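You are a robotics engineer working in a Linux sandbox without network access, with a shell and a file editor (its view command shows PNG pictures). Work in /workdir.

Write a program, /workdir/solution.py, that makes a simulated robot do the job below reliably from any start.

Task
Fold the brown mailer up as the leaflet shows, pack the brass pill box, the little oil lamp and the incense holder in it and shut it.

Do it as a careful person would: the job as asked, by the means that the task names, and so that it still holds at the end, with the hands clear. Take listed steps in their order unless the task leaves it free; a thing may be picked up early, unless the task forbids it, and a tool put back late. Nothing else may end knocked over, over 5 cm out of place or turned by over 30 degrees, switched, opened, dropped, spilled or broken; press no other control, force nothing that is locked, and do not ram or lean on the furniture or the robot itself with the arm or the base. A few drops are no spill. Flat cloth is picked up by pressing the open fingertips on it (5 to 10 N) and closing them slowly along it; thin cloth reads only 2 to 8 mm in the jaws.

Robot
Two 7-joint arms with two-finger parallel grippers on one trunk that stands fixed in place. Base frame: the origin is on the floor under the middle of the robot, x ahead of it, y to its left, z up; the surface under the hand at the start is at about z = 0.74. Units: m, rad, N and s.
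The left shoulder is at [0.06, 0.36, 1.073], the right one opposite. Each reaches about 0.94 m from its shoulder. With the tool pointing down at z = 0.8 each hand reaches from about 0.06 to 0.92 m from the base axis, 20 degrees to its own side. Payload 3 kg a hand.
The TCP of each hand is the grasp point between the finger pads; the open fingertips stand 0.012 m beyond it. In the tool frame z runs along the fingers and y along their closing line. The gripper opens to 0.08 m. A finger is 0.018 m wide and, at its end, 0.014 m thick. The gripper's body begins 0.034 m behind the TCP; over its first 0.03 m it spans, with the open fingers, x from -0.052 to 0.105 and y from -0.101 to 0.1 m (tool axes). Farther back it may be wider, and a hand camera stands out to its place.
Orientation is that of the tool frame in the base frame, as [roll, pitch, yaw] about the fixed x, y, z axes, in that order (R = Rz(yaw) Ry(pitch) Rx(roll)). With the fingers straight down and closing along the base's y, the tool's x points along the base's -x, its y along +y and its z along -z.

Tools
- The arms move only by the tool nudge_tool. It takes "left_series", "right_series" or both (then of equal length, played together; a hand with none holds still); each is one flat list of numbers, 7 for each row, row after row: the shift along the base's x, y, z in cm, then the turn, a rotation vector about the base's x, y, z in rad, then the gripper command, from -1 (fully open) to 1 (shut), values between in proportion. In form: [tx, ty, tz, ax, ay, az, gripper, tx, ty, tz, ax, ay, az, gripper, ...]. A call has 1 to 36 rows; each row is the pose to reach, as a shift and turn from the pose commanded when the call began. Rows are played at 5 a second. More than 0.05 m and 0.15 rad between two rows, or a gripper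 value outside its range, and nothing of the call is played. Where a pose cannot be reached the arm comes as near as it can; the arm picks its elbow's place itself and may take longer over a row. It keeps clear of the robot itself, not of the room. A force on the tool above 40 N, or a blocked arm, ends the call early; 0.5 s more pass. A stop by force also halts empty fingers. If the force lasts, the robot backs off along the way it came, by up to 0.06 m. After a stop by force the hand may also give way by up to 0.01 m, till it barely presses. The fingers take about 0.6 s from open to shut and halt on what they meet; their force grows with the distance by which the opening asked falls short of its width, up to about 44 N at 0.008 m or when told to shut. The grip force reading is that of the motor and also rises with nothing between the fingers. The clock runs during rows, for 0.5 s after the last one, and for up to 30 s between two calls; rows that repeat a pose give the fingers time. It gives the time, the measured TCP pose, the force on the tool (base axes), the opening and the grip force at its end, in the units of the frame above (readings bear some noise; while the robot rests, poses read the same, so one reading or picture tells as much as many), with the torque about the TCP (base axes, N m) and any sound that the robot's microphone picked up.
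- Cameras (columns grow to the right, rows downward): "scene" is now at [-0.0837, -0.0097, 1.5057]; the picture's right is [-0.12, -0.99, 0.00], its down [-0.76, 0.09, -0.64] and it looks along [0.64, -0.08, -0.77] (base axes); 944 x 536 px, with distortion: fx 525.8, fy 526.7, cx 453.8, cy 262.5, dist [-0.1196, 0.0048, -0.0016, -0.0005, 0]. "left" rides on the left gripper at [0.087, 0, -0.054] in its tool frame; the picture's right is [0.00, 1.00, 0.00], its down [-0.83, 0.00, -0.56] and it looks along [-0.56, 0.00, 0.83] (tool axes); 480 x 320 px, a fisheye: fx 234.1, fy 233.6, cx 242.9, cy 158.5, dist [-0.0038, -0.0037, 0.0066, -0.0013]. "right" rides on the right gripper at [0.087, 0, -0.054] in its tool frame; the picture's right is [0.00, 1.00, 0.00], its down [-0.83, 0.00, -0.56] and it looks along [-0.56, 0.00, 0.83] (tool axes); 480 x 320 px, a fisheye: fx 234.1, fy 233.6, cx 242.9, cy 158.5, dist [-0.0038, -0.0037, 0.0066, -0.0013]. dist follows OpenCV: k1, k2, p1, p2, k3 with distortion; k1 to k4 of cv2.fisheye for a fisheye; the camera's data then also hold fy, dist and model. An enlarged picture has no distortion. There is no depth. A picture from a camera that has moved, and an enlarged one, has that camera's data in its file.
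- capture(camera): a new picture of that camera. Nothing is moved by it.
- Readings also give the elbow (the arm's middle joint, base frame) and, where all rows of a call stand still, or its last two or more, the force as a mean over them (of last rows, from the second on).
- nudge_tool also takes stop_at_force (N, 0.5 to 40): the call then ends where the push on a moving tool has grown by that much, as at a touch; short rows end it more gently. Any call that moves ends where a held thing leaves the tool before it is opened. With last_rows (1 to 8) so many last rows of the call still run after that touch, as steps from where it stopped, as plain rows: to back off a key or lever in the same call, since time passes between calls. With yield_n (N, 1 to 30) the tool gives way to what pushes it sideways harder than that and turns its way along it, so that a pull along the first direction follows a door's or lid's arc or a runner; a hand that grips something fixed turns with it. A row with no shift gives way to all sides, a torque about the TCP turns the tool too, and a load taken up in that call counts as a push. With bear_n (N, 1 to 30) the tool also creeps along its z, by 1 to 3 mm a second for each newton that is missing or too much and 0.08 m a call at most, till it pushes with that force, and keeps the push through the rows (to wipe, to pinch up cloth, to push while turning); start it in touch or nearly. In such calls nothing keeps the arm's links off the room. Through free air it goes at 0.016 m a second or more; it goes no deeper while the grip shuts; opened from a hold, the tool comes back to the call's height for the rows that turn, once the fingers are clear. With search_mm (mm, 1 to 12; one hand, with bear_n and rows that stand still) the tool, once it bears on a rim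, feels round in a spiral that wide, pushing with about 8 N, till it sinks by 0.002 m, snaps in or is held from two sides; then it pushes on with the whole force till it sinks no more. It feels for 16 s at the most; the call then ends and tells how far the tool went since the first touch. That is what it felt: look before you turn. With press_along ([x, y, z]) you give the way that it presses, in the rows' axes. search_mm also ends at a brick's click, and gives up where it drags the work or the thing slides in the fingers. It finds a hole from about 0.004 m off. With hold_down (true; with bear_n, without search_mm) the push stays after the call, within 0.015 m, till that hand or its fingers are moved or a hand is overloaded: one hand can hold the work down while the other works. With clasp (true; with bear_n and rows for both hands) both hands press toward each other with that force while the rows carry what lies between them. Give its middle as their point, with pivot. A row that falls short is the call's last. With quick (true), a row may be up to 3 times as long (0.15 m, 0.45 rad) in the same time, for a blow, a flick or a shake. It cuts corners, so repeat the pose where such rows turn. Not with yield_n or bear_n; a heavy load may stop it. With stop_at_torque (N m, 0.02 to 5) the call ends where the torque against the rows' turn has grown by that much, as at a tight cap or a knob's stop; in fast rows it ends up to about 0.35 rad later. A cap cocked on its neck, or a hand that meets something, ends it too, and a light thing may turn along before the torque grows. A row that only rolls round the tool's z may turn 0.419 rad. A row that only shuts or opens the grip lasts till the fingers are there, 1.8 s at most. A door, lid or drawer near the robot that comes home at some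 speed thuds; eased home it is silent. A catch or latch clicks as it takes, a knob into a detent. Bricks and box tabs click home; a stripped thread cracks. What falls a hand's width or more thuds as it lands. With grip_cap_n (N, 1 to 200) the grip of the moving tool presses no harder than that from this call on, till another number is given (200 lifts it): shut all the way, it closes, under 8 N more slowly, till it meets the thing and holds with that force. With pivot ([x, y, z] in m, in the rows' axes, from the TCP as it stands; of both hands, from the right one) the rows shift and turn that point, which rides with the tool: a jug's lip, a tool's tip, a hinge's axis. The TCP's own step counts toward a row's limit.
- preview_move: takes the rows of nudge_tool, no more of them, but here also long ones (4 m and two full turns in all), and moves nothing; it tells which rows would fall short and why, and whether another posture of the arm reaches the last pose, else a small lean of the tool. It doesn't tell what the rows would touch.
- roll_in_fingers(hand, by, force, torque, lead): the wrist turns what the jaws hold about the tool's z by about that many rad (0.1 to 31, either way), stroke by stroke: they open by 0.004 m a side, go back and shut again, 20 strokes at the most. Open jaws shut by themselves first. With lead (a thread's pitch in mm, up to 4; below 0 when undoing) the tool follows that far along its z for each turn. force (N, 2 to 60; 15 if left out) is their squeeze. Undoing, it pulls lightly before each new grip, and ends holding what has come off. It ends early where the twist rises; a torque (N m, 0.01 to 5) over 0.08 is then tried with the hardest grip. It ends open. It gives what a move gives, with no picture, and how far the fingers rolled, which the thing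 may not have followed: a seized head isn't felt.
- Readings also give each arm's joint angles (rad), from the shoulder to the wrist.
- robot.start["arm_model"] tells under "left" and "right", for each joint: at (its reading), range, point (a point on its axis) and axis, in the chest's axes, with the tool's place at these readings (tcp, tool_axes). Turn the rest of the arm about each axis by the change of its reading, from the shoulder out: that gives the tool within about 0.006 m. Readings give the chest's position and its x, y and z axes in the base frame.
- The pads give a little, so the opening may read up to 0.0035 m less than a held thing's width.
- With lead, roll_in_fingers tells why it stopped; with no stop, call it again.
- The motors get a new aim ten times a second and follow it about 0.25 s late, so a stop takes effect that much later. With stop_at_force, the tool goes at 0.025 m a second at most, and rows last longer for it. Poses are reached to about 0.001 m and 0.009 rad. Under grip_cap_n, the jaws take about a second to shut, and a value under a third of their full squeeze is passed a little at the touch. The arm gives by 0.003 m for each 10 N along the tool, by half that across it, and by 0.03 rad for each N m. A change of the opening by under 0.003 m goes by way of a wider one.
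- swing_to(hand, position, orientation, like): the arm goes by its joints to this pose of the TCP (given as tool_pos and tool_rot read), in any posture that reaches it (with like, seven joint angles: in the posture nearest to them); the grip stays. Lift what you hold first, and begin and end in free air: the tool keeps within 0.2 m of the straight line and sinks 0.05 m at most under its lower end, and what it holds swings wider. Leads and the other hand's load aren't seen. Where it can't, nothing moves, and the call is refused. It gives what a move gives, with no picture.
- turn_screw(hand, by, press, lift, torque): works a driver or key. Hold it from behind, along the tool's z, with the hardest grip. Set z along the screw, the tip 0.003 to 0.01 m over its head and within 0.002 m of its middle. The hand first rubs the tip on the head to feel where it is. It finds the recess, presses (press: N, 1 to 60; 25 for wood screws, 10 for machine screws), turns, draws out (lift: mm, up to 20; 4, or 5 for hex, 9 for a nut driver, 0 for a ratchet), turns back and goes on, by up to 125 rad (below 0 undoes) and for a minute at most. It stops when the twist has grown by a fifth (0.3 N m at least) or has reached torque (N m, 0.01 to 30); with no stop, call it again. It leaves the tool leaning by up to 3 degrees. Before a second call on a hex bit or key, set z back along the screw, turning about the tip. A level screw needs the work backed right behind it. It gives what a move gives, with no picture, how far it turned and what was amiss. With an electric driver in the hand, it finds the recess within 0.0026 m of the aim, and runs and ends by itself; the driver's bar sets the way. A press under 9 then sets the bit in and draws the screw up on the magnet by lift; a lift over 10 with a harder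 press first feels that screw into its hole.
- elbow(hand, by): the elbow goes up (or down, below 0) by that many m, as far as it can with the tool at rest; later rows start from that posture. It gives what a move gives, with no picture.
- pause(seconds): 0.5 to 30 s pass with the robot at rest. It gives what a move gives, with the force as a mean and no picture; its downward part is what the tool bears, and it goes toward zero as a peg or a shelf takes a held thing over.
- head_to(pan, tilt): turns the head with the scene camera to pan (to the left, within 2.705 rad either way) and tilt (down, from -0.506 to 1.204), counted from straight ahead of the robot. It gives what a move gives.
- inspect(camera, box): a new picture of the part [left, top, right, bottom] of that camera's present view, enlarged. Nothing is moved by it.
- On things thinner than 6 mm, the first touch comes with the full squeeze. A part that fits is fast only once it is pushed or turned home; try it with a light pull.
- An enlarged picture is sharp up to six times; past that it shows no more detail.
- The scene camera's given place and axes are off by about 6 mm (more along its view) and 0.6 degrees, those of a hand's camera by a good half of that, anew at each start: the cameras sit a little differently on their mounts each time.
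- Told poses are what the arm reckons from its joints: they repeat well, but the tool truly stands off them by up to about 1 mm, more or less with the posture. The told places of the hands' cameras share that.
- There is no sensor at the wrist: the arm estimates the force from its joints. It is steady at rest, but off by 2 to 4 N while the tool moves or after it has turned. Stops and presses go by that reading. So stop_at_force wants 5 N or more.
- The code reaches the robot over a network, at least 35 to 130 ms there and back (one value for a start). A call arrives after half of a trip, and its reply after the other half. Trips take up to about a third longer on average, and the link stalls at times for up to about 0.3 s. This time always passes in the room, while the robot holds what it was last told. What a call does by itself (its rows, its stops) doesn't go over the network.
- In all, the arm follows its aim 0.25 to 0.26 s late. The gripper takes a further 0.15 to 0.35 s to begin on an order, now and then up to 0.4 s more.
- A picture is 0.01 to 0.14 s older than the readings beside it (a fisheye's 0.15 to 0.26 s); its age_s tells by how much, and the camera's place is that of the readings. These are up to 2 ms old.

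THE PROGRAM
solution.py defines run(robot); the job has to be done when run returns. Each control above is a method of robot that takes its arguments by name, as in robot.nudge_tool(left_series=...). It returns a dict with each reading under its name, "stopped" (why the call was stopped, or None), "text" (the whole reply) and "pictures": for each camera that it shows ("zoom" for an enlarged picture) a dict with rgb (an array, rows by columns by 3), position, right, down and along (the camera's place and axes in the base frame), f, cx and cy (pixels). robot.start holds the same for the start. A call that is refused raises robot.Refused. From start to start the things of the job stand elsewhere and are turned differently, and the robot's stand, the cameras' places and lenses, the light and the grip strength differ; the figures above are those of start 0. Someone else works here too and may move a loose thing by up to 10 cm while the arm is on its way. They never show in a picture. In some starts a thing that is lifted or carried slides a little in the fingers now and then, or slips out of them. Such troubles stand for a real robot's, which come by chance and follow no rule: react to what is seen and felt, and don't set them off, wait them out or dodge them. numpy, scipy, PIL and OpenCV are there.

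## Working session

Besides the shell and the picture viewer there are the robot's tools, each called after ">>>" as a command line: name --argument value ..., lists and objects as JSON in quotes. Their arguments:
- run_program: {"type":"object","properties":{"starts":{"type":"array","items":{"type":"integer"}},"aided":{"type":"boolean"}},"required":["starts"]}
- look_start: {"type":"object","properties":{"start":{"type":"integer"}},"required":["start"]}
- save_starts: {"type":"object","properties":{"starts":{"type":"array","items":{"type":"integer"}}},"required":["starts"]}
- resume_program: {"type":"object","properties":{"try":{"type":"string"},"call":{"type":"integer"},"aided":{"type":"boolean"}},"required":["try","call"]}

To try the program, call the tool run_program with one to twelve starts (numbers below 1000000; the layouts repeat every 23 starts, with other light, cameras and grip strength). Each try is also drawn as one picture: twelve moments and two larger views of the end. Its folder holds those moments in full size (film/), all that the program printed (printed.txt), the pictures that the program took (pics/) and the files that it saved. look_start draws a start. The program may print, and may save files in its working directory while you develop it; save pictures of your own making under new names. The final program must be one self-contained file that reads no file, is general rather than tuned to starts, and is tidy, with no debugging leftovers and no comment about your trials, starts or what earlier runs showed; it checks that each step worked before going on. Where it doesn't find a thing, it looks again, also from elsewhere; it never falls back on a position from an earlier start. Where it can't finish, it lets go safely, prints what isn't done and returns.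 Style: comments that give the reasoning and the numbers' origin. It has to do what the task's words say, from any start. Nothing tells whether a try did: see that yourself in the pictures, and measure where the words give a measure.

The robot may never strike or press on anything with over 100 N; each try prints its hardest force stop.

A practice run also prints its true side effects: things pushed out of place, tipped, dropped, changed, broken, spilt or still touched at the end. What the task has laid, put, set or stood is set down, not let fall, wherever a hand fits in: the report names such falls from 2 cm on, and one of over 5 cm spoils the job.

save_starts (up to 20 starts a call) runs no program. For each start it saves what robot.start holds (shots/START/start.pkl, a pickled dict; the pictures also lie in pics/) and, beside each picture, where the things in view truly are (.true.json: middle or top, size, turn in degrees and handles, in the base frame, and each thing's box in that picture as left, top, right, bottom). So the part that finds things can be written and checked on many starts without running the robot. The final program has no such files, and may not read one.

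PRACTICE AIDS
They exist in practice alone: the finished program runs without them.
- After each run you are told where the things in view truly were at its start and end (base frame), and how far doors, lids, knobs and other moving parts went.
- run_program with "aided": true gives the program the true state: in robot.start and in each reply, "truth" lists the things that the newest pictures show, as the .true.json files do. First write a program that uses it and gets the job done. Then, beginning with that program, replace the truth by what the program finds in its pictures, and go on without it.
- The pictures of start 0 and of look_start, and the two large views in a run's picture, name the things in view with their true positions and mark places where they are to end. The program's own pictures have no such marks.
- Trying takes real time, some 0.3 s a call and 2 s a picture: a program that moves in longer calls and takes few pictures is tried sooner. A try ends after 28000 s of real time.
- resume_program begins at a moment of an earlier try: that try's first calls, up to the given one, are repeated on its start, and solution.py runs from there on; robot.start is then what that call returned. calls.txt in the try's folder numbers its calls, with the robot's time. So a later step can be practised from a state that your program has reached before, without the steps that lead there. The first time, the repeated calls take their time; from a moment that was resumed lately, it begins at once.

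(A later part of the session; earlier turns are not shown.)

```bash
cd /workdir && cp solution.py dev/final_061.py && sed -n 420,1232p solution.py
```

```text
            return LAMP, self.lifted(xy, 0.021), np.degrees(np.arctan2(spout[1], spout[0]))
        return HOLDER, self.lifted(xy, 0.009), None


CLEAR = 0.13           # height of a hand that passes over the walls
OVERHANG = 0.025       # the front wall is lifted by the part of it that juts over the table's edge
SETTING = [STAY] * 36  # a crease takes its set in some 7 s; it then keeps three fifths of its fold


class Bench(Arms):
    """Knows where the mailer is and how it is folded; moves the hands in its frame."""

    def __init__(self, robot):
        super().__init__(robot)
        self.box = Frame(0.6, 0, 0)      # till the first look, the middle of the area that is searched
        self.folds = {}                  # panel: degrees by which it is folded
        self.camera_error = Frame()      # shift and turn that make the scene camera agree with the arms
        self.plan = self.ground = self.table_top = None
        self.clutter = np.False_         # where the leaflet or another large thing hides the table
        self.held_at = None              # the frame in which a hand has left the mailer, if one has
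        self.empty = []                  # places where a close look has found no thing
        self.hold = None                 # how a thing is held: (height of the fingertips on it, lean)

    def go(self, paths, **options):
        """Move along {side: way points} in the mailer's frame."""
        box = self.box
        self.play({side: [(None if p is None else box.to_base(p), None if R is None else box.axes @ R, w)
                          for p, R, w in path] for side, path in paths.items()}, **options)

    def at(self, side):
        """Commanded TCP in the mailer's frame."""
        return self.box.from_base(self.goal[side][0])

    def over(self, side, p, R, width, height=CLEAR):
        """Way points that lift a hand, take it over p and turn it there."""
        here = self.at(side)
        return [(np.array([*here[:2], max(here[2], height)]), None, None), (np.array([*p[:2], height]), R, width)]

    def stand_back(self, *sides):
        """Take the hands out of the scene camera's view of the table."""
        self.pressing -= set(sides)
        places = {side: np.array([0.42, side * 0.52, TABLE + 0.2]) for side in sides}
        with suppress(Stopped):
            self.go({side: self.over(side, self.box.from_base(p), self.box.axes.T @ aim(side, 180), OPEN, 0.2)
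                     for side, p in places.items()}, step=0.045)
        # Over many moves an arm winds its first or fifth joint up, and its elbow drifts into the picture.
        for side, p in places.items():
            name = HAND[side] + "_joint angles"
            if np.abs(self.reading[name])[[0, 4]].max() > 1.2 or np.linalg.norm(self.position(side) - p) > 0.02:
                with suppress(self.robot.Refused):
                    self.reading = self.robot.swing_to(hand=HAND[side], position=p.tolist(), orientation=[np.pi, 0, np.pi],
                                                       like=self.robot.start[name])
                    self.resync(side, OPEN)

    def withdraw(self):
        """After a mishap: let go and draw both hands back along their fingers."""
        self.pressing.clear()
        self.held_at = None
        for side in HAND:
            self.resync(side, min(OPEN, self.width(side) + 0.025))
        with suppress(Stopped):
            self.play({side: [STAY] * 5 for side in HAND}, grip_cap_n=200)
        for side in HAND:
            with suppress(Stopped):
                self.play({side: [(self.position(side) - 0.07 * self.axes(side)[:, 2], None, None)]}, step=0.015)

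    def view_scene(self):
        picture = dict(self.robot.capture(camera="scene")["pictures"]["scene"])
        picture["position"] = self.camera_error.to_base(picture["position"] - TABLE * UP)
        for axis in ("right", "down", "along"):
            picture[axis] = self.camera_error.axes @ picture[axis]
        self.plan = Plan(picture, (0.2, -0.85), (1.25, 0.85), 0.002)
        self.table_top = self.plan.table_top()
        self.ground = self.plan.fill([self.table_top])

    def view_hand(self, side, centre, reach, pixel, height=0.0):
        picture = self.robot.capture(camera=HAND[side])["pictures"][HAND[side]]
        return Plan(picture, centre[:2] - reach, centre[:2] + reach, pixel, height)

    def match(self, free):
        """The best of a few fits to the scene picture: (frame, folds, share of the rim that is seen).
        A right fit shows 0.6 to 1 of its rim, a wrong one less than half."""
        plan, ground, fits = self.plan, self.ground & ~self.clutter, []
        for search, anew in ((False, free), (False, ()), (True, free)):
            box = plan.search(ground, self.box, self.folds, range(-60, 61, 4), 0.35) if search else self.box
            fits.append(plan.fit(box, plan.best_folds(ground, box, self.folds, anew), free))
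            if fits[-1][2] > 0.7:
                break
        return max(fits, key=lambda fit: fit[2])

    def look(self, *free):
        """Find the mailer anew in the scene picture, and measure the folds of the panels named."""
        self.stand_back(LEFT, RIGHT)
        for pan in (0.0, 0.3, -0.3):
            if not np.allclose(self.reading["head pan, tilt"], (pan, 0.86), atol=0.01):
                self.reading = self.robot.head_to(pan=pan, tilt=0.86)
            self.view_scene()
            box, folds, share = self.match(free)
            if share > 0.5:
                break
        else:
            raise Failed("the mailer is not to be seen in the shape that it should have")
        self.box, self.folds = box, folds
        if not folds:                    # the leaflet's drawings look like card, and the raised lid is seen against them
            self.clutter = self.plan.clutter(self.ground, self.plan.silhouette(box, folds))
        held, self.held_at = self.held_at, None
        if held and box.near(held, 0.008, 2):           # a pinched wall is free only along itself
            self.calibrate(Frame(held.x, box.y, held.yaw))

    def look_from_left(self, *names):
        """Measure folds that the scene camera sees only against other card."""
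        R = aim(LEFT, 90, out=30)
        p = np.array([0.03, 0.25, 0.28]) - R @ HAND_CAMERA
        self.go({LEFT: self.over(LEFT, p + [-0.05, 0.1, 0], R, OPEN, p[2]) + [(p, R, OPEN), STAY, STAY]})
        plan = self.view_hand(LEFT, self.box.origin, 0.45, 0.002)
        box = plan.fit(self.box, self.folds)[0]         # takes up this camera's own error
        self.folds = plan.best_folds(plan.fill([self.table_top]), box, self.folds, names)

    def calibrate(self, known):
        """The mailer, just seen, is known to lie at this frame: correct the scene camera by that."""
        error = self.camera_error
        self.camera_error = Frame(*known.to_base(self.box.from_base(error.origin))[:2], error.yaw + known.yaw - self.box.yaw)
        self.box = known
        self.view_scene()

    def press(self, side, u, v, R, width, depth):
        """Hold the card down with the fingertips; the arm's give turns depth into some 3 N per mm."""
        p = standing(R, width, u, v, CARD)
        self.go({side: self.over(side, p, R, width) + [(p + 0.004 * UP, R, width), STAY]})
        self.go({side: [(p - depth * UP, R, width), STAY]}, step=0.002)
        self.pressing.add(side)

    def let_go(self, side):
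        self.pressing.discard(side)
        self.go({side: [(self.at(side) + 0.02 * UP, None, None)]}, step=0.01)


# thing: (its width, height of the fingertips on it, their height in the box, its place (u, v) there).
# The hand's body rests on the side walls when the fingertips are 0.02 m up, so the things are
# held high; only the holder has no flanks but those of its base. The places leave the flap and
# the wings free, and keep the back of the hand off the upright lid.
THINGS = {HOLDER: (0.040, 0.004, 0.021, (-0.019, 0.0)),
          LAMP: (0.042, 0.013, 0.023, (0.0, -0.043)),
          PILL_BOX: (0.045, 0.012, 0.023, (0.0, 0.043))}
REACH = 0.77           # of an upright hand on the table, from under its shoulder
WRIST = 0.22           # from the fingertips to the middle of the wrist


def from_shoulder(side, xy):
    return xy - np.array([0.06, side * 0.36])


def beyond_reach(side, xy):
    return np.linalg.norm(from_shoulder(side, xy), axis=-1) - REACH


class Handling(Bench):
    """Finds, moves and packs the brass things."""

    def loose_things(self):
        """Where things lie on the table in the last scene picture."""
        plan = self.plan
        places = plan.things(plan.distance(~self.ground) > 0.008, plan.silhouette(self.box, self.folds))
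        return [p for p in places if sum(np.linalg.norm(p - q) < 0.03 for q in self.empty) < 2]

    def other_things(self, xy):
        return [p for p in self.loose_things() if np.linalg.norm(p - xy) > 0.035]

    def examine(self, side, xy):
        """Look at the thing near xy with the hand camera: (which it is, its middle, its spout's
        heading), or None. Two views with the wrist turned show the camera's own error, as that
        turns with the wrist; and they differ by more if the thing has just been moved."""
        for _ in range(4):
            views, turns = [], [turn("z", side * angle)[:2, :2] for angle in (30, -30)]
            arm = from_shoulder(side, xy)
            station = self.box.from_base([*(xy - arm * max(0, 1 - REACH / np.linalg.norm(arm))), 0])
            for angle in (30, -30):
                self.go({side: self.over(side, station, self.box.axes.T @ aim(side, 180 + angle), OPEN) + [STAY] * 2})
                plan = self.view_hand(side, xy, 0.14, 0.001, 0.015)
                ground = plan.distance(~plan.fill([self.table_top])) > 0.005
                near = plan.things(ground, plan.distance(plan.silhouette(self.box, self.folds)) < 0.008)
                view = near and plan.identify(min(near, key=lambda p: np.linalg.norm(p - xy)))
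                if not view:
                    return None
                views.append(view)
                if np.linalg.norm(view[1] - xy) > 0.03:
                    break
            else:
                error = np.linalg.solve(turns[0] - turns[1], views[0][1] - views[1][1])
                if views[0][0] == view[0] and np.linalg.norm(error) < 0.009:
                    return view[0], view[1] - turns[1] @ error, view[2]
            xy = view[1]
        return None

    def pick_up(self, side, thing, xy, spout, to):
        """Grip the examined thing and lift it for the way to the given place. Returns how high."""
        width, height = THINGS[thing][:2]
        # Leaning reaches farther; at 22 degrees the hand camera would touch the table.
        lean = np.clip(np.degrees(beyond_reach(side, xy) / WRIST) + 2, 0, 20)
        height = max(height, 0.003 + FINGER_WIDTH / 2 * np.radians(lean))
        if spout is not None:
            # The jaws take the rim beside the spout; it stays clear of them up to 45 degrees off.
            heading = np.clip((spout - self.box.yaw + 90) % 180 - 90, -55, 55)
        else:
            others = self.other_things(xy)

            def room(angle):
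                jaw = 0.042 * turn("z", self.box.yaw + angle)[:2, 1]
                return min([0.05] + [np.linalg.norm(xy + s * jaw - p) for s in (1, -1) for p in others])
            heading = -self.box.yaw if lean else max((0, 30, -30, 60, -60, -side * 90), key=room)
        R, opening = turn("z", heading) @ aim(side, 180, back=-lean), width + 0.025
        p = self.box.from_base([*xy, TABLE + height]) - TIP * R[:, 2]
        self.go({side: [(p + 0.07 * UP, R, opening), (p + 0.028 * UP, R, opening), STAY]})
        self.go({side: [(p, R, opening)]}, step=0.007, stop_at_force=10)
        self.go({side: [STAY, (p, R, SHUT)] + [STAY] * 6}, grip_cap_n=25)
        if abs(self.width(side) - width) > 0.006:
            raise Stopped("the fingers missed the " + thing)
        self.hold = height, lean
        lift = self.headroom(xy, to)
        self.go({side: [(p + 0.008 * UP, R, SHUT), STAY, (p + lift * UP, R, SHUT)]}, step=0.004)
        return lift

    def carry(self, side, places, **options):
        """Take the held thing through these (u, v, height of its foot), turning the wrist straight."""
        height, lean = self.hold
        R = aim(side, 180, back=-lean)
        self.go({side: [(np.array([u, v, z + height]) - TIP * R[:, 2], R, SHUT) for u, v, z in places]}, **options)

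    def release(self, side, opening, lift):
        self.go({side: [STAY, (None, None, opening)] + [STAY] * 3}, grip_cap_n=200)
        self.go({side: [(self.at(side) + lift * UP, None, None)]}, step=0.02)

    def headroom(self, xy, to):
        """Things are carried just over the table, unless the way leads over another one."""
        way = np.linspace(xy, to, 30)
        crossed = any(np.linalg.norm(way - p, axis=1).min() < 0.085 for p in self.other_things(xy))
        return 0.03 if crossed else 0.008

    def work_area(self, target):
        """Where no thing may lie: on the blank's way to the target, and where hands pass low,
        which is up to 0.15 m beside the side panels and 0.17 m beside the wings."""
        plan, box = self.plan, self.box
        u, v, _ = np.moveaxis(target.from_base(np.dstack([plan.grid, np.zeros(plan.grid.shape[:2])])), -1, 0)
        swept = plan.fill([box.to_base([(*p, 0) for p in rectangle(-0.09, 0.09, -0.185, 0.185)])[:, :2]])
        for t in np.linspace(0, 1, 8):
            swept |= plan.silhouette(box.toward(target, t), self.folds)
        return (plan.distance(swept) < 0.055) | (abs(v) < np.where(u < 0.06, 0.385, 0.31))

    def parking_place(self, side, xy, area):
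        """The free place nearest to xy, well off the table's edges, the leaflet and other things."""
        plan = self.plan
        free = ((plan.distance(area) > 0.02) & (plan.distance(~self.ground) > 0.06) & (beyond_reach(side, plan.grid) < -0.05)
                & (plan.distance(self.clutter) > 0.1) & (side * plan.grid[..., 1] > 0))
        for p in self.other_things(xy):
            free &= np.linalg.norm(plan.grid - p, axis=-1) > 0.1
        if not free.any():
            raise Failed("there is no free place to put a thing aside")
        return plan.grid[free][np.linalg.norm(plan.grid[free] - xy, axis=1).argmin()]

    def put_aside(self, area, side, thing, xy, spout):
        """Set the thing down outside of the area and within easy reach. Returns where."""
        place = self.parking_place(side, xy, area)
        u, v, _ = self.box.from_base([*place, 0])
        lift = self.pick_up(side, thing, xy, spout, place)
        self.carry(side, [(u, v, lift)], step=0.025)
        self.carry(side, [(u, v, 0.001)], step=0.006)
        self.release(side, THINGS[thing][0] + 0.025, 0.05)
        return place

    def handle(self, xy, destination):
        """Pick up the thing near xy and hand it to destination(side, thing, its place). If it is
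        gone or slips, the hand withdraws; the next look shows where it is."""
< truncated lines 273-552 >
...utside, R, SHUT) + [(outside, R, SHUT)]})
        roll = side * np.degrees(0.04 / (PANEL_EDGE + far_edge))
        self.go({-side: [self.rolled(p, R_grip, -side * far_edge, roll), STAY]}, step=0.01)
        self.go({side: [hook(11), STAY]}, step=0.01)
        self.go({-side: [(p - 0.001 * UP, R_grip, SHUT)], side: [hook(20)]}, step=0.005)
        self.go({side: [hook(a) for a in range(25, 96, 5)] + [STAY] * 25})
        self.go({side: [hook(a) for a in range(90, 44, -9)] + [(hook(45)[0] + [0, side * 0.04, 0.02], None, None)]})
        self.release_front_wall(-side)
        self.held_at = self.box

    def lock_side_wall(self, side):
        """One finger rolls the inner wall over and down; then both pinch the double wall."""
        def fingers(pad, z, width=0.036, lean=0):
            """The inner finger's pad at |v| = pad, its tip at this height; the wrist leans inward."""
            R = aim(side, 180, back=-10, out=-lean)
            return np.array([0, side * pad, z]) + side * width / 2 * R[:, 1] - TIP * R[:, 2], R, width

        def prop(angle):
            """The other hand behind the flap, with the back wall at this angle."""
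            R, a = aim(-side, 90, out=30), np.radians(angle)
            tips = np.array([HALF_DEPTH + 0.21 * np.cos(a) + 0.017, -side * 0.055, 0.208 * np.sin(a)])
            return tips - TIP * R[:, 2], R, SHUT

        def clicks(path, grip):
            with suppress(Stopped):                     # a press that is too hard just ends early
                self.go({side: path + [STAY] * 5}, step=0.002, grip_cap_n=grip)
            return self.reading["text"].count("click")
        self.hold_front_wall(-side)
        # The pad follows the panel's edge: it stands the wall up, rolls its top and takes the inner wall down.
        start = fingers(0.225, 0.075)
        self.go({side: self.over(side, *start, height=0.14) + [start]})
        self.go({side: [fingers(0.17, 0.085), fingers(0.125, 0.1)]}, step=0.008)
        self.go({side: [fingers(0.09, 0.098), fingers(0.078, 0.092), STAY]}, step=0.006)
        self.pressing.add(side)
        # A back wall that leans lifts its ear into the way of the wall top, so the other hand props it.
        self.release_front_wall(-side)
        p, R, _ = prop(58)
        outside = p - [0, side * 0.14, 0]
        self.go({-side: [(outside - [0.2, 0, 0], R, SHUT), (outside, None, None), prop(58)]})
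        self.go({-side: [prop(a) for a in range(65, 96, 5)] + [STAY]}, step=0.01)
        self.go({side: [fingers(0.071, 0.081), fingers(0.068, 0.067), fingers(0.068, 0.03)]}, step=0.005)
        heard = 0
        for lean in (12, 15, 12, 15):
            # The tabs scrape over the floor and lift the inner wall by 2.4 mm. Pads that close level
            # would hold it down by friction, so they close along its rising path.
            self.go({side: [fingers(0.07, 0.028, 0.036, lean), STAY, fingers(0.085, 0.029, 0.019, lean), STAY, STAY,
                            fingers(0.0975, 0.031, SHUT, lean)] + [STAY] * 4 + [fingers(0.095, 0.031, SHUT), STAY, STAY]},
                    step=0.005, grip_cap_n=200)
            heard += self.reading["text"].count("click")
            if self.width(side) > 0.012:                # three layers of card are 9 mm
                continue
            # With a light grip the fingers slide down, till the hand's body presses the tabs into their slots.
            heard += clicks([STAY] * 4 + [fingers(0.095, 0.015, SHUT)], 7)
            for _ in range(2):
                if heard < 2:
                    heard += clicks([STAY], 200) + clicks([STAY], 5)
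            if heard:
                break
            self.go({side: [fingers(0.095, 0.026, SHUT)]}, step=0.003)
        else:
            raise Stopped("the tabs of the %s inner wall did not click" % HAND[side])
        clicks([fingers(0.095, 0.0135, SHUT)], 5)
        self.go({side: [fingers(0.095, 0.026, SHUT)]}, step=0.005)
        self.go({side: [(None, None, 0.035), STAY, STAY], -side: [prop(85), prop(75), (outside, None, None)]},
                grip_cap_n=200)
        self.pressing.clear()
        self.go({side: [(self.at(side) + 0.08 * UP, None, None), (self.at(side) + [0, side * 0.15, 0.12], None, None)]})

    @staticmethod
    def on_lid(lid, along, off=0.0, flap=None):
        """A point this far along the lid (or, given its angle, along the flap) and off its middle plane."""
        hinge, Q = np.array([HALF_DEPTH, 0, 0.0642]), turn("v", -lid)
        if flap is not None:
            hinge, Q = hinge + Q @ [0, 0, 0.1098], turn("v", -lid - flap)
        return hinge + Q @ [off, 0, along]

    def fold_wing(self, side):
        """The other hand holds the upright lid by the top of its flap; a level peg sweeps the wing in."""
        def peg(angle):
            # Turned farther toward the robot, the arm's elbow would meet the trunk.
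            R = turn("z", side * np.interp(angle, [30, 155], [0, 10])) @ aim(side, 270, out=75)
            a = np.radians(angle)
            along, outward = np.array([-np.sin(a), side * np.cos(a), 0]), np.array([np.cos(a), side * np.sin(a), 0])
            corners = tip_corners(R, SHUT)
            middle = corners.mean(0)
            hinge = np.array([HALF_DEPTH, side * WING_HINGE, 0.133])      # level with the wing's widest part
            tip = hinge + 0.04 * along + (CARD / 2 - ((corners - middle) @ outward).min()) * outward
            return tip - middle, R, SHUT
        R_grip, grip = aim(-side, 90, out=30), np.array([HALF_DEPTH, -side * 0.05, 0.222])
        above = grip - 0.08 * R_grip[:, 2]
        self.go({-side: self.over(-side, above - [0.05, side * 0.12, 0], R_grip, 0.06, above[2])
                 + [(above, R_grip, 0.06), (grip, R_grip, 0.06)]})
        self.pinch(-side, grip, R_grip)
        self.go({-side: [(grip - 0.001 * UP, R_grip, SHUT)]})
        self.pressing.add(-side)
        p, R, _ = start = peg(-20)
        outside = p + [0, side * 0.05, 0]
        self.go({side: self.over(side, outside + [-0.05, side * 0.08, 0], R, SHUT, 0.15) + [(outside, R, SHUT), start]})
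        self.go({side: [peg(a) for a in (*range(-10, 111, 10), *range(118, 159, 8))] + SETTING})
        self.go({side: [peg(a) for a in range(150, 69, -10)] + [(peg(70)[0] + [0, side * 0.12, 0.03], None, None)]})
        self.pressing.clear()
        self.go({-side: [(None, None, 0.04), STAY, STAY, (above, None, None), (above - [0.03, side * 0.14, 0], None, None)]})

    def fold_flap(self, side):
        """Pinch the flap from the side and turn it to a right angle only: it is to stay springy,
        since its push against the front wall holds the lid shut."""
        def grip(flap, width, v=0.082, down=0.0):
            """The way point of a level hand at the side edge of the flap."""
            return self.on_lid(0, 0.044, flap=flap) + [0, side * v, -down], turn("v", -flap) @ aim(side, 270, out=85), width
        outside = grip(0, 0.05, 0.19)
        self.go({side: self.over(side, *outside, outside[0][2]) + [grip(0, 0.05), STAY]})
        self.pinch(side, *grip(0, SHUT)[:2])
        self.go({side: [grip(a, SHUT, down=0.002) for a in range(0, 91, 5)] + SETTING})
        self.go({side: [grip(a, SHUT, down=0.001) for a in range(85, 54, -5)]
                 + [grip(53, 0.016), STAY, STAY, STAY, grip(53, 0.016, 0.2)]})

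    def steady(self, side):
        """The box is light enough to slide away, so both fingertips of a level hand bear on the
        top of its side wall, just outside of the wing's way."""
        R, width = aim(side, 270, out=85), 0.06
        p = standing(R, width, 0, side * 0.0945, WALL + CARD)
        outside = p + [0, side * 0.1, 0.02]
        self.go({side: self.over(side, outside, R, width) + [(outside, R, width), (p + 0.01 * UP, R, width)]})
        hold = p - 0.003 * UP, R, width                 # some 12 N
        self.go({side: [hold, STAY, STAY]}, step=0.003)
        self.pressing.add(side)
        return hold

    def tuck_in(self, side):
        """One hand spans lid and flap. It bends the flap beyond square while it lowers the lid,
        so that the flap's edge passes inside the front wall, and then presses the lid home."""
        R = aim(side, 90, back=-12)
        across, shift = turn("v", -12)[:, 0], -TIP * R[:, 2] - [0, side * 0.02, 0]

        def span(lid, flap, width=None, gap=0.0):
            """The near finger's edge on the flap; without a width, the far finger's edge on the lid."""
            # The finger slides up the flap as that sinks, so as to stay 5 mm above the front wall.
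            near = self.on_lid(lid, min(0.036, self.on_lid(lid, 0, flap=flap)[2] - 0.071), CARD / 2 + gap, flap)
            if width is None:
                normal = turn("v", -lid)[:, 0]
                width = (self.on_lid(lid, 0, CARD / 2) - near) @ normal / (across @ normal)
            return near + width / 2 * across + shift, R, width

        def push(lid):
            """The far finger on one and the same spot of the lid: sliding would drag the box."""
            return self.on_lid(lid, 0.053, CARD / 2) - OPEN / 2 * across + shift, R, OPEN

        def lead(path, step):
            """The robot takes the soft card for a held thing, and stops when it seems to leave."""
            for point in path:
                for tries_left in (2, 1, 0):
                    try:
                        self.go({side: [point], -side: [hold]}, step=step)
                        break
                    except Stopped as why:
                        if "left the tool" not in str(why) or not tries_left:
                            raise
        hold = self.steady(-side)
        lid, flap = self.folds.get("lid", 0), min(self.folds["flap"], 62)
        # With its flap outside, the lid springs back to 60 degrees or less.
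        tucked = lid > 66
        p, _, width = push(lid - 10) if tucked else span(lid, flap, 0.06, 0.015)
        self.go({side: self.over(side, p + [0, side * 0.2, 0], R, width, 0.26) + [(p + 0.04 * UP, R, width), (p, R, width)]})
        if not tucked:
            # (lid, flap): the flap's edge comes down to the wall's top with the lid at 58 degrees, and
            # passes inside it from 107 on. Bent much beyond 121, the flap would lose its spring.
            way = ((lid, flap), (15, 60), (28, 70), (36, 80)) if lid < 20 else ((lid, flap), (lid - 4, flap + 10), (42, 80))
            lead([span(*angles, 0.06) for angles in way], 0.006)
            lead([span(40, 90, 0.05), span(44, 102)], 0.004)
            lead([span(48, 113), span(51, 121), span(58, 121), span(66, 117), span(72, 113)], 0.003)
            lead([push(73)], 0.002)
        # The last degrees beyond shut are the arm's give under the 10 to 15 N that the flap's friction takes.
        angles = (*range(int(lid - 5) if tucked else 77, 93, 4), 95)
        self.go({side: [push(angle) for angle in angles] + [STAY, STAY]}, step=0.003)
        self.go({side: [(self.at(side) + 0.06 * UP, None, None)]}, step=0.01)
        self.let_go(-side)
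        self.go({-side: [(self.at(-side) + [0, -side * 0.15, 0.06], None, None)]})


ANY = -180             # as the least fold: it is measured, since the next move depends on it, but not judged


class Job(Folding):
    """The steps in the leaflet's order. A look at the mailer checks each of them."""

    def attempt(self, move, expected, least, from_left=()):
        """Make the move, which should leave the expected folds, till the panels named in least
        are seen folded at least that far; those in from_left need the view from the side."""
        for _ in range(3):
            try:
                move()
            except Stopped as why:
                print("trying again:", why)
                self.withdraw()
            self.folds.update(expected)
            self.look(*least)
            if from_left:
                self.folds.update({name: expected[name] for name in from_left})
                self.look_from_left(*from_left)
            if all(self.folds[name] >= angle for name, angle in least.items()):
                return self.folds.update(expected)      # the creases repeat better than the pictures measure
        raise Failed("the card springs back or is missed")

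    def find(self):
        self.look()
        self.line_up()

    def front_wall(self):
        # Folding it far over presses its ears on the side panels, which bends them back a little.
        expected = {"front wall": 87, "left front ear": -18, "right front ear": -18}
        self.attempt(self.fold_front_wall, expected, {"front wall": 50})

    def back_wall(self):
        self.attempt(self.fold_back_wall, {"back wall": 75}, {"back wall": 64})

    def ears(self):
        def both_sides():
            self.fold_ears(LEFT)
            self.fold_ears(RIGHT)
        front, back = (["left " + ear, "right " + ear] for ear in ("front ear", "back ear"))
        least = {"back wall": 55, **dict.fromkeys(front + back, 50)}
        self.attempt(both_sides, dict.fromkeys(front + back, 80), least, front)

    def side_wall(self, side):
        names = ("side wall", "wall top", "inner wall", "front ear", "back ear")
        wall, top, inner, *ears = (HAND[side] + " " + name for name in names)
        self.attempt(partial(self.raise_side_wall, side), {wall: 48}, {wall: 38, "back wall": ANY})
        # Only its tabs hold the wall upright; without them it springs back to 55 degrees.
        locked = dict.fromkeys([wall, top, inner, "front wall", "back wall", *ears], 90)
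        self.attempt(partial(self.lock_side_wall, side), locked, {wall: 78, top: ANY, inner: ANY, "back wall": ANY})

    def wings(self):
        for side, hand in HAND.items():
            self.attempt(partial(self.fold_wing, side), {hand + " wing": 93}, {hand + " wing": 75, "lid": ANY})

    def flap(self):
        self.attempt(partial(self.fold_flap, LEFT), {"flap": 52}, {"flap": 35, "lid": ANY})

    def lid(self):
        self.attempt(partial(self.tuck_in, LEFT), {"lid": 90, "flap": 90}, {"lid": 80}, ["lid"])
        self.stand_back(LEFT)

    def steps(self):
        return [("lining up the blank", self.find), ("the front wall", self.front_wall), ("the back wall", self.back_wall),
                ("the ears", self.ears), ("the right wall", partial(self.side_wall, RIGHT)),
                ("the left wall", partial(self.side_wall, LEFT)), ("packing", self.pack), ("the wings", self.wings),
                ("the flap", self.flap), ("shutting the lid", self.lid)]


def run(robot):
    job = Job(robot)
    steps = job.steps()
    for done, (_, step) in enumerate(steps):
        try:
            step()
        except (Failed, robot.Refused) as why:
            print("Gave up:", why, "- not done:", ", ".join(name for name, _ in steps[done:]))
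            with suppress(Failed, robot.Refused):
                job.withdraw()
                job.stand_back(LEFT, RIGHT)
            return
    print("The mailer is folded, packed and shut.")
```

```bash
cd /workdir && tail -100 runs/061_start71/calls.txt | cut -c1-220; ls runs/061_start71/pics | tail -30
```

```text
265 690.7 s capture
266 696.8 s nudge_tool
267 699.4 s nudge_tool
268 700.2 s nudge_tool
269 706.2 s nudge_tool
270 714.1 s nudge_tool
271 718.5 s nudge_tool
272 721.8 s nudge_tool
273 725.0 s nudge_tool
274 730.2 s nudge_tool
275 730.3 s capture
276 736.7 s nudge_tool
277 739.3 s nudge_tool
278 740.2 s nudge_tool
279 746.3 s nudge_tool
280 754.1 s nudge_tool
281 758.5 s nudge_tool
282 761.8 s nudge_tool
283 765.4 s nudge_tool
284 770.7 s nudge_tool
285 770.8 s capture
286 777.5 s nudge_tool
287 779.9 s nudge_tool
288 787.7 s nudge_tool
289 792.1 s nudge_tool
290 795.8 s nudge_tool
291 799.8 s nudge_tool
292 799.9 s capture
293 807.4 s nudge_tool
294 809.4 s nudge_tool
295 814.8 s nudge_tool
296 816.2 s nudge_tool
297 818.4 s nudge_tool
298 820.3 s nudge_tool
299 821.7 s nudge_tool
300 823.1 s nudge_tool
301 824.7 s nudge_tool
302 827.4 s nudge_tool
303 829.6 s nudge_tool
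304 831.5 s nudge_tool
305 834.1 s nudge_tool
306 835.4 s nudge_tool
307 837.1 s nudge_tool
308 839.2 s nudge_tool
309 841.8 s nudge_tool
310 843.8 s nudge_tool
311 845.6 s nudge_tool
312 847.2 s nudge_tool
313 853.1 s nudge_tool
314 853.2 s capture
315 859.4 s nudge_tool
316 859.5 s capture
317 865.7 s nudge_tool
318 867.8 s nudge_tool
319 871.2 s nudge_tool
320 872.4 s nudge_tool
321 873.4 s nudge_tool
322 874.6 s nudge_tool
323 876.0 s nudge_tool
324 877.9 s nudge_tool
325 879.3 s nudge_tool
326 880.5 s nudge_tool
327 882.6 s nudge_tool
328 884.8 s nudge_tool
329 886.6 s nudge_tool
330 888.6 s nudge_tool
331 891.3 s nudge_tool
332 893.3 s nudge_tool
333 894.9 s nudge_tool
334 896.5 s nudge_tool
335 902.2 s nudge_tool
336 902.3 s capture
337 908.2 s nudge_tool
338 908.4 s capture
339 914.6 s nudge_tool
340 916.6 s nudge_tool
341 920.0 s nudge_tool
342 921.2 s nudge_tool
343 922.3 s nudge_tool
344 923.1 s nudge_tool
345 924.4 s nudge_tool
346 926.5 s nudge_tool
347 928.0 s nudge_tool
348 929.8 s nudge_tool
349 931.8 s nudge_tool
350 934.0 s nudge_tool
351 936.1 s nudge_tool
352 938.1 s nudge_tool
353 941.1 s nudge_tool
354 943.0 s nudge_tool
355 944.2 s nudge_tool
356 945.8 s nudge_tool
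357 951.4 s nudge_tool
358 951.5 s capture
359 957.4 s nudge_tool
360 957.5 s capture
361 959.4 s nudge_tool
362 961.0 s nudge_tool
363 962.6 s nudge_tool
364 966.5 s nudge_tool
279_left.json
279_left.png
281_left.json
281_left.png
288_scene.json
288_scene.png
290_left.json
290_left.png
292_left.json
292_left.png
304_scene.json
304_scene.png
315_scene.json
315_scene.png
326_scene.json
326_scene.png
333_scene.json
333_scene.png
356_scene.json
356_scene.png
358_left.json
358_left.png
379_scene.json
379_scene.png
381_left.json
381_left.png
402_scene.json
402_scene.png
404_left.json
404_left.png
```

View /workdir/runs/061_start71/film.png

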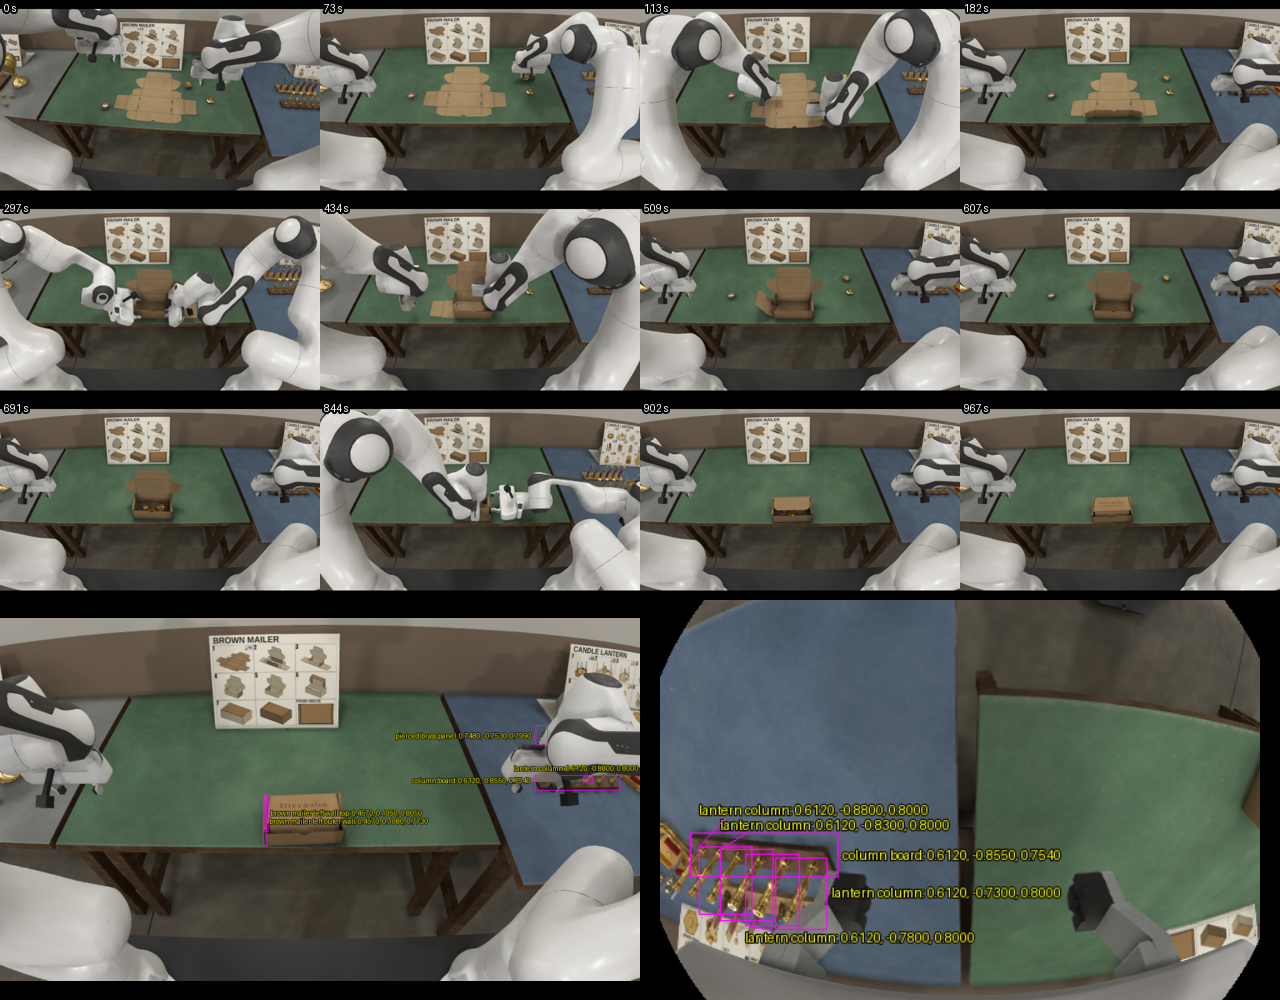

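```bash
cd /workdir && python - <<'P'
from PIL import Image
d='runs/061_start71/pics/'
sc=['304_scene','315_scene','326_scene','333_scene','356_scene','379_scene','402_scene']
lf=['358_left','381_left','404_left']
W=Image.new('RGB',(1600,1200))
for i,n in enumerate(sc):
    im=Image.open(d+n+'.png').crop((350,170,550,370)).resize((400,400),Image.LANCZOS); W.paste(im,((i%4)*400,(i//4)*400))
for i,n in enumerate(lf):
    im=Image.open(d+n+'.png').crop((140,60,340,220)).resize((500,400),Image.LANCZOS); W.paste(im,(i*520,800))
W.save('/tmp/v71.png')
P
ls runs/061_start71 runs/061_start71/film; cat runs/061_start71/printed.txt
```

```text
runs/061_start71:
calls.txt
film
film.png
pics
printed.txt
solution.py

runs/061_start71/film:
00_0s.png
01_73s.png
02_113s.png
03_182s.png
04_297s.png
05_434s.png
06_509s.png
07_607s.png
08_691s.png
09_844s.png
10_902s.png
11_967s.png
trying again: the fingers missed the pill box
trying again: stopped in row 10 (left hand): the force on the tool passed its limit at 43 N (the readings are from after the stop); the commanded pose is now the measured one
trying again: stopped in row 10 (left hand): the force on the tool passed its limit at 44 N (the readings are from after the stop); the commanded pose is now the measured one
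Gave up: the card springs back or is missed - not done: shutting the lid
```

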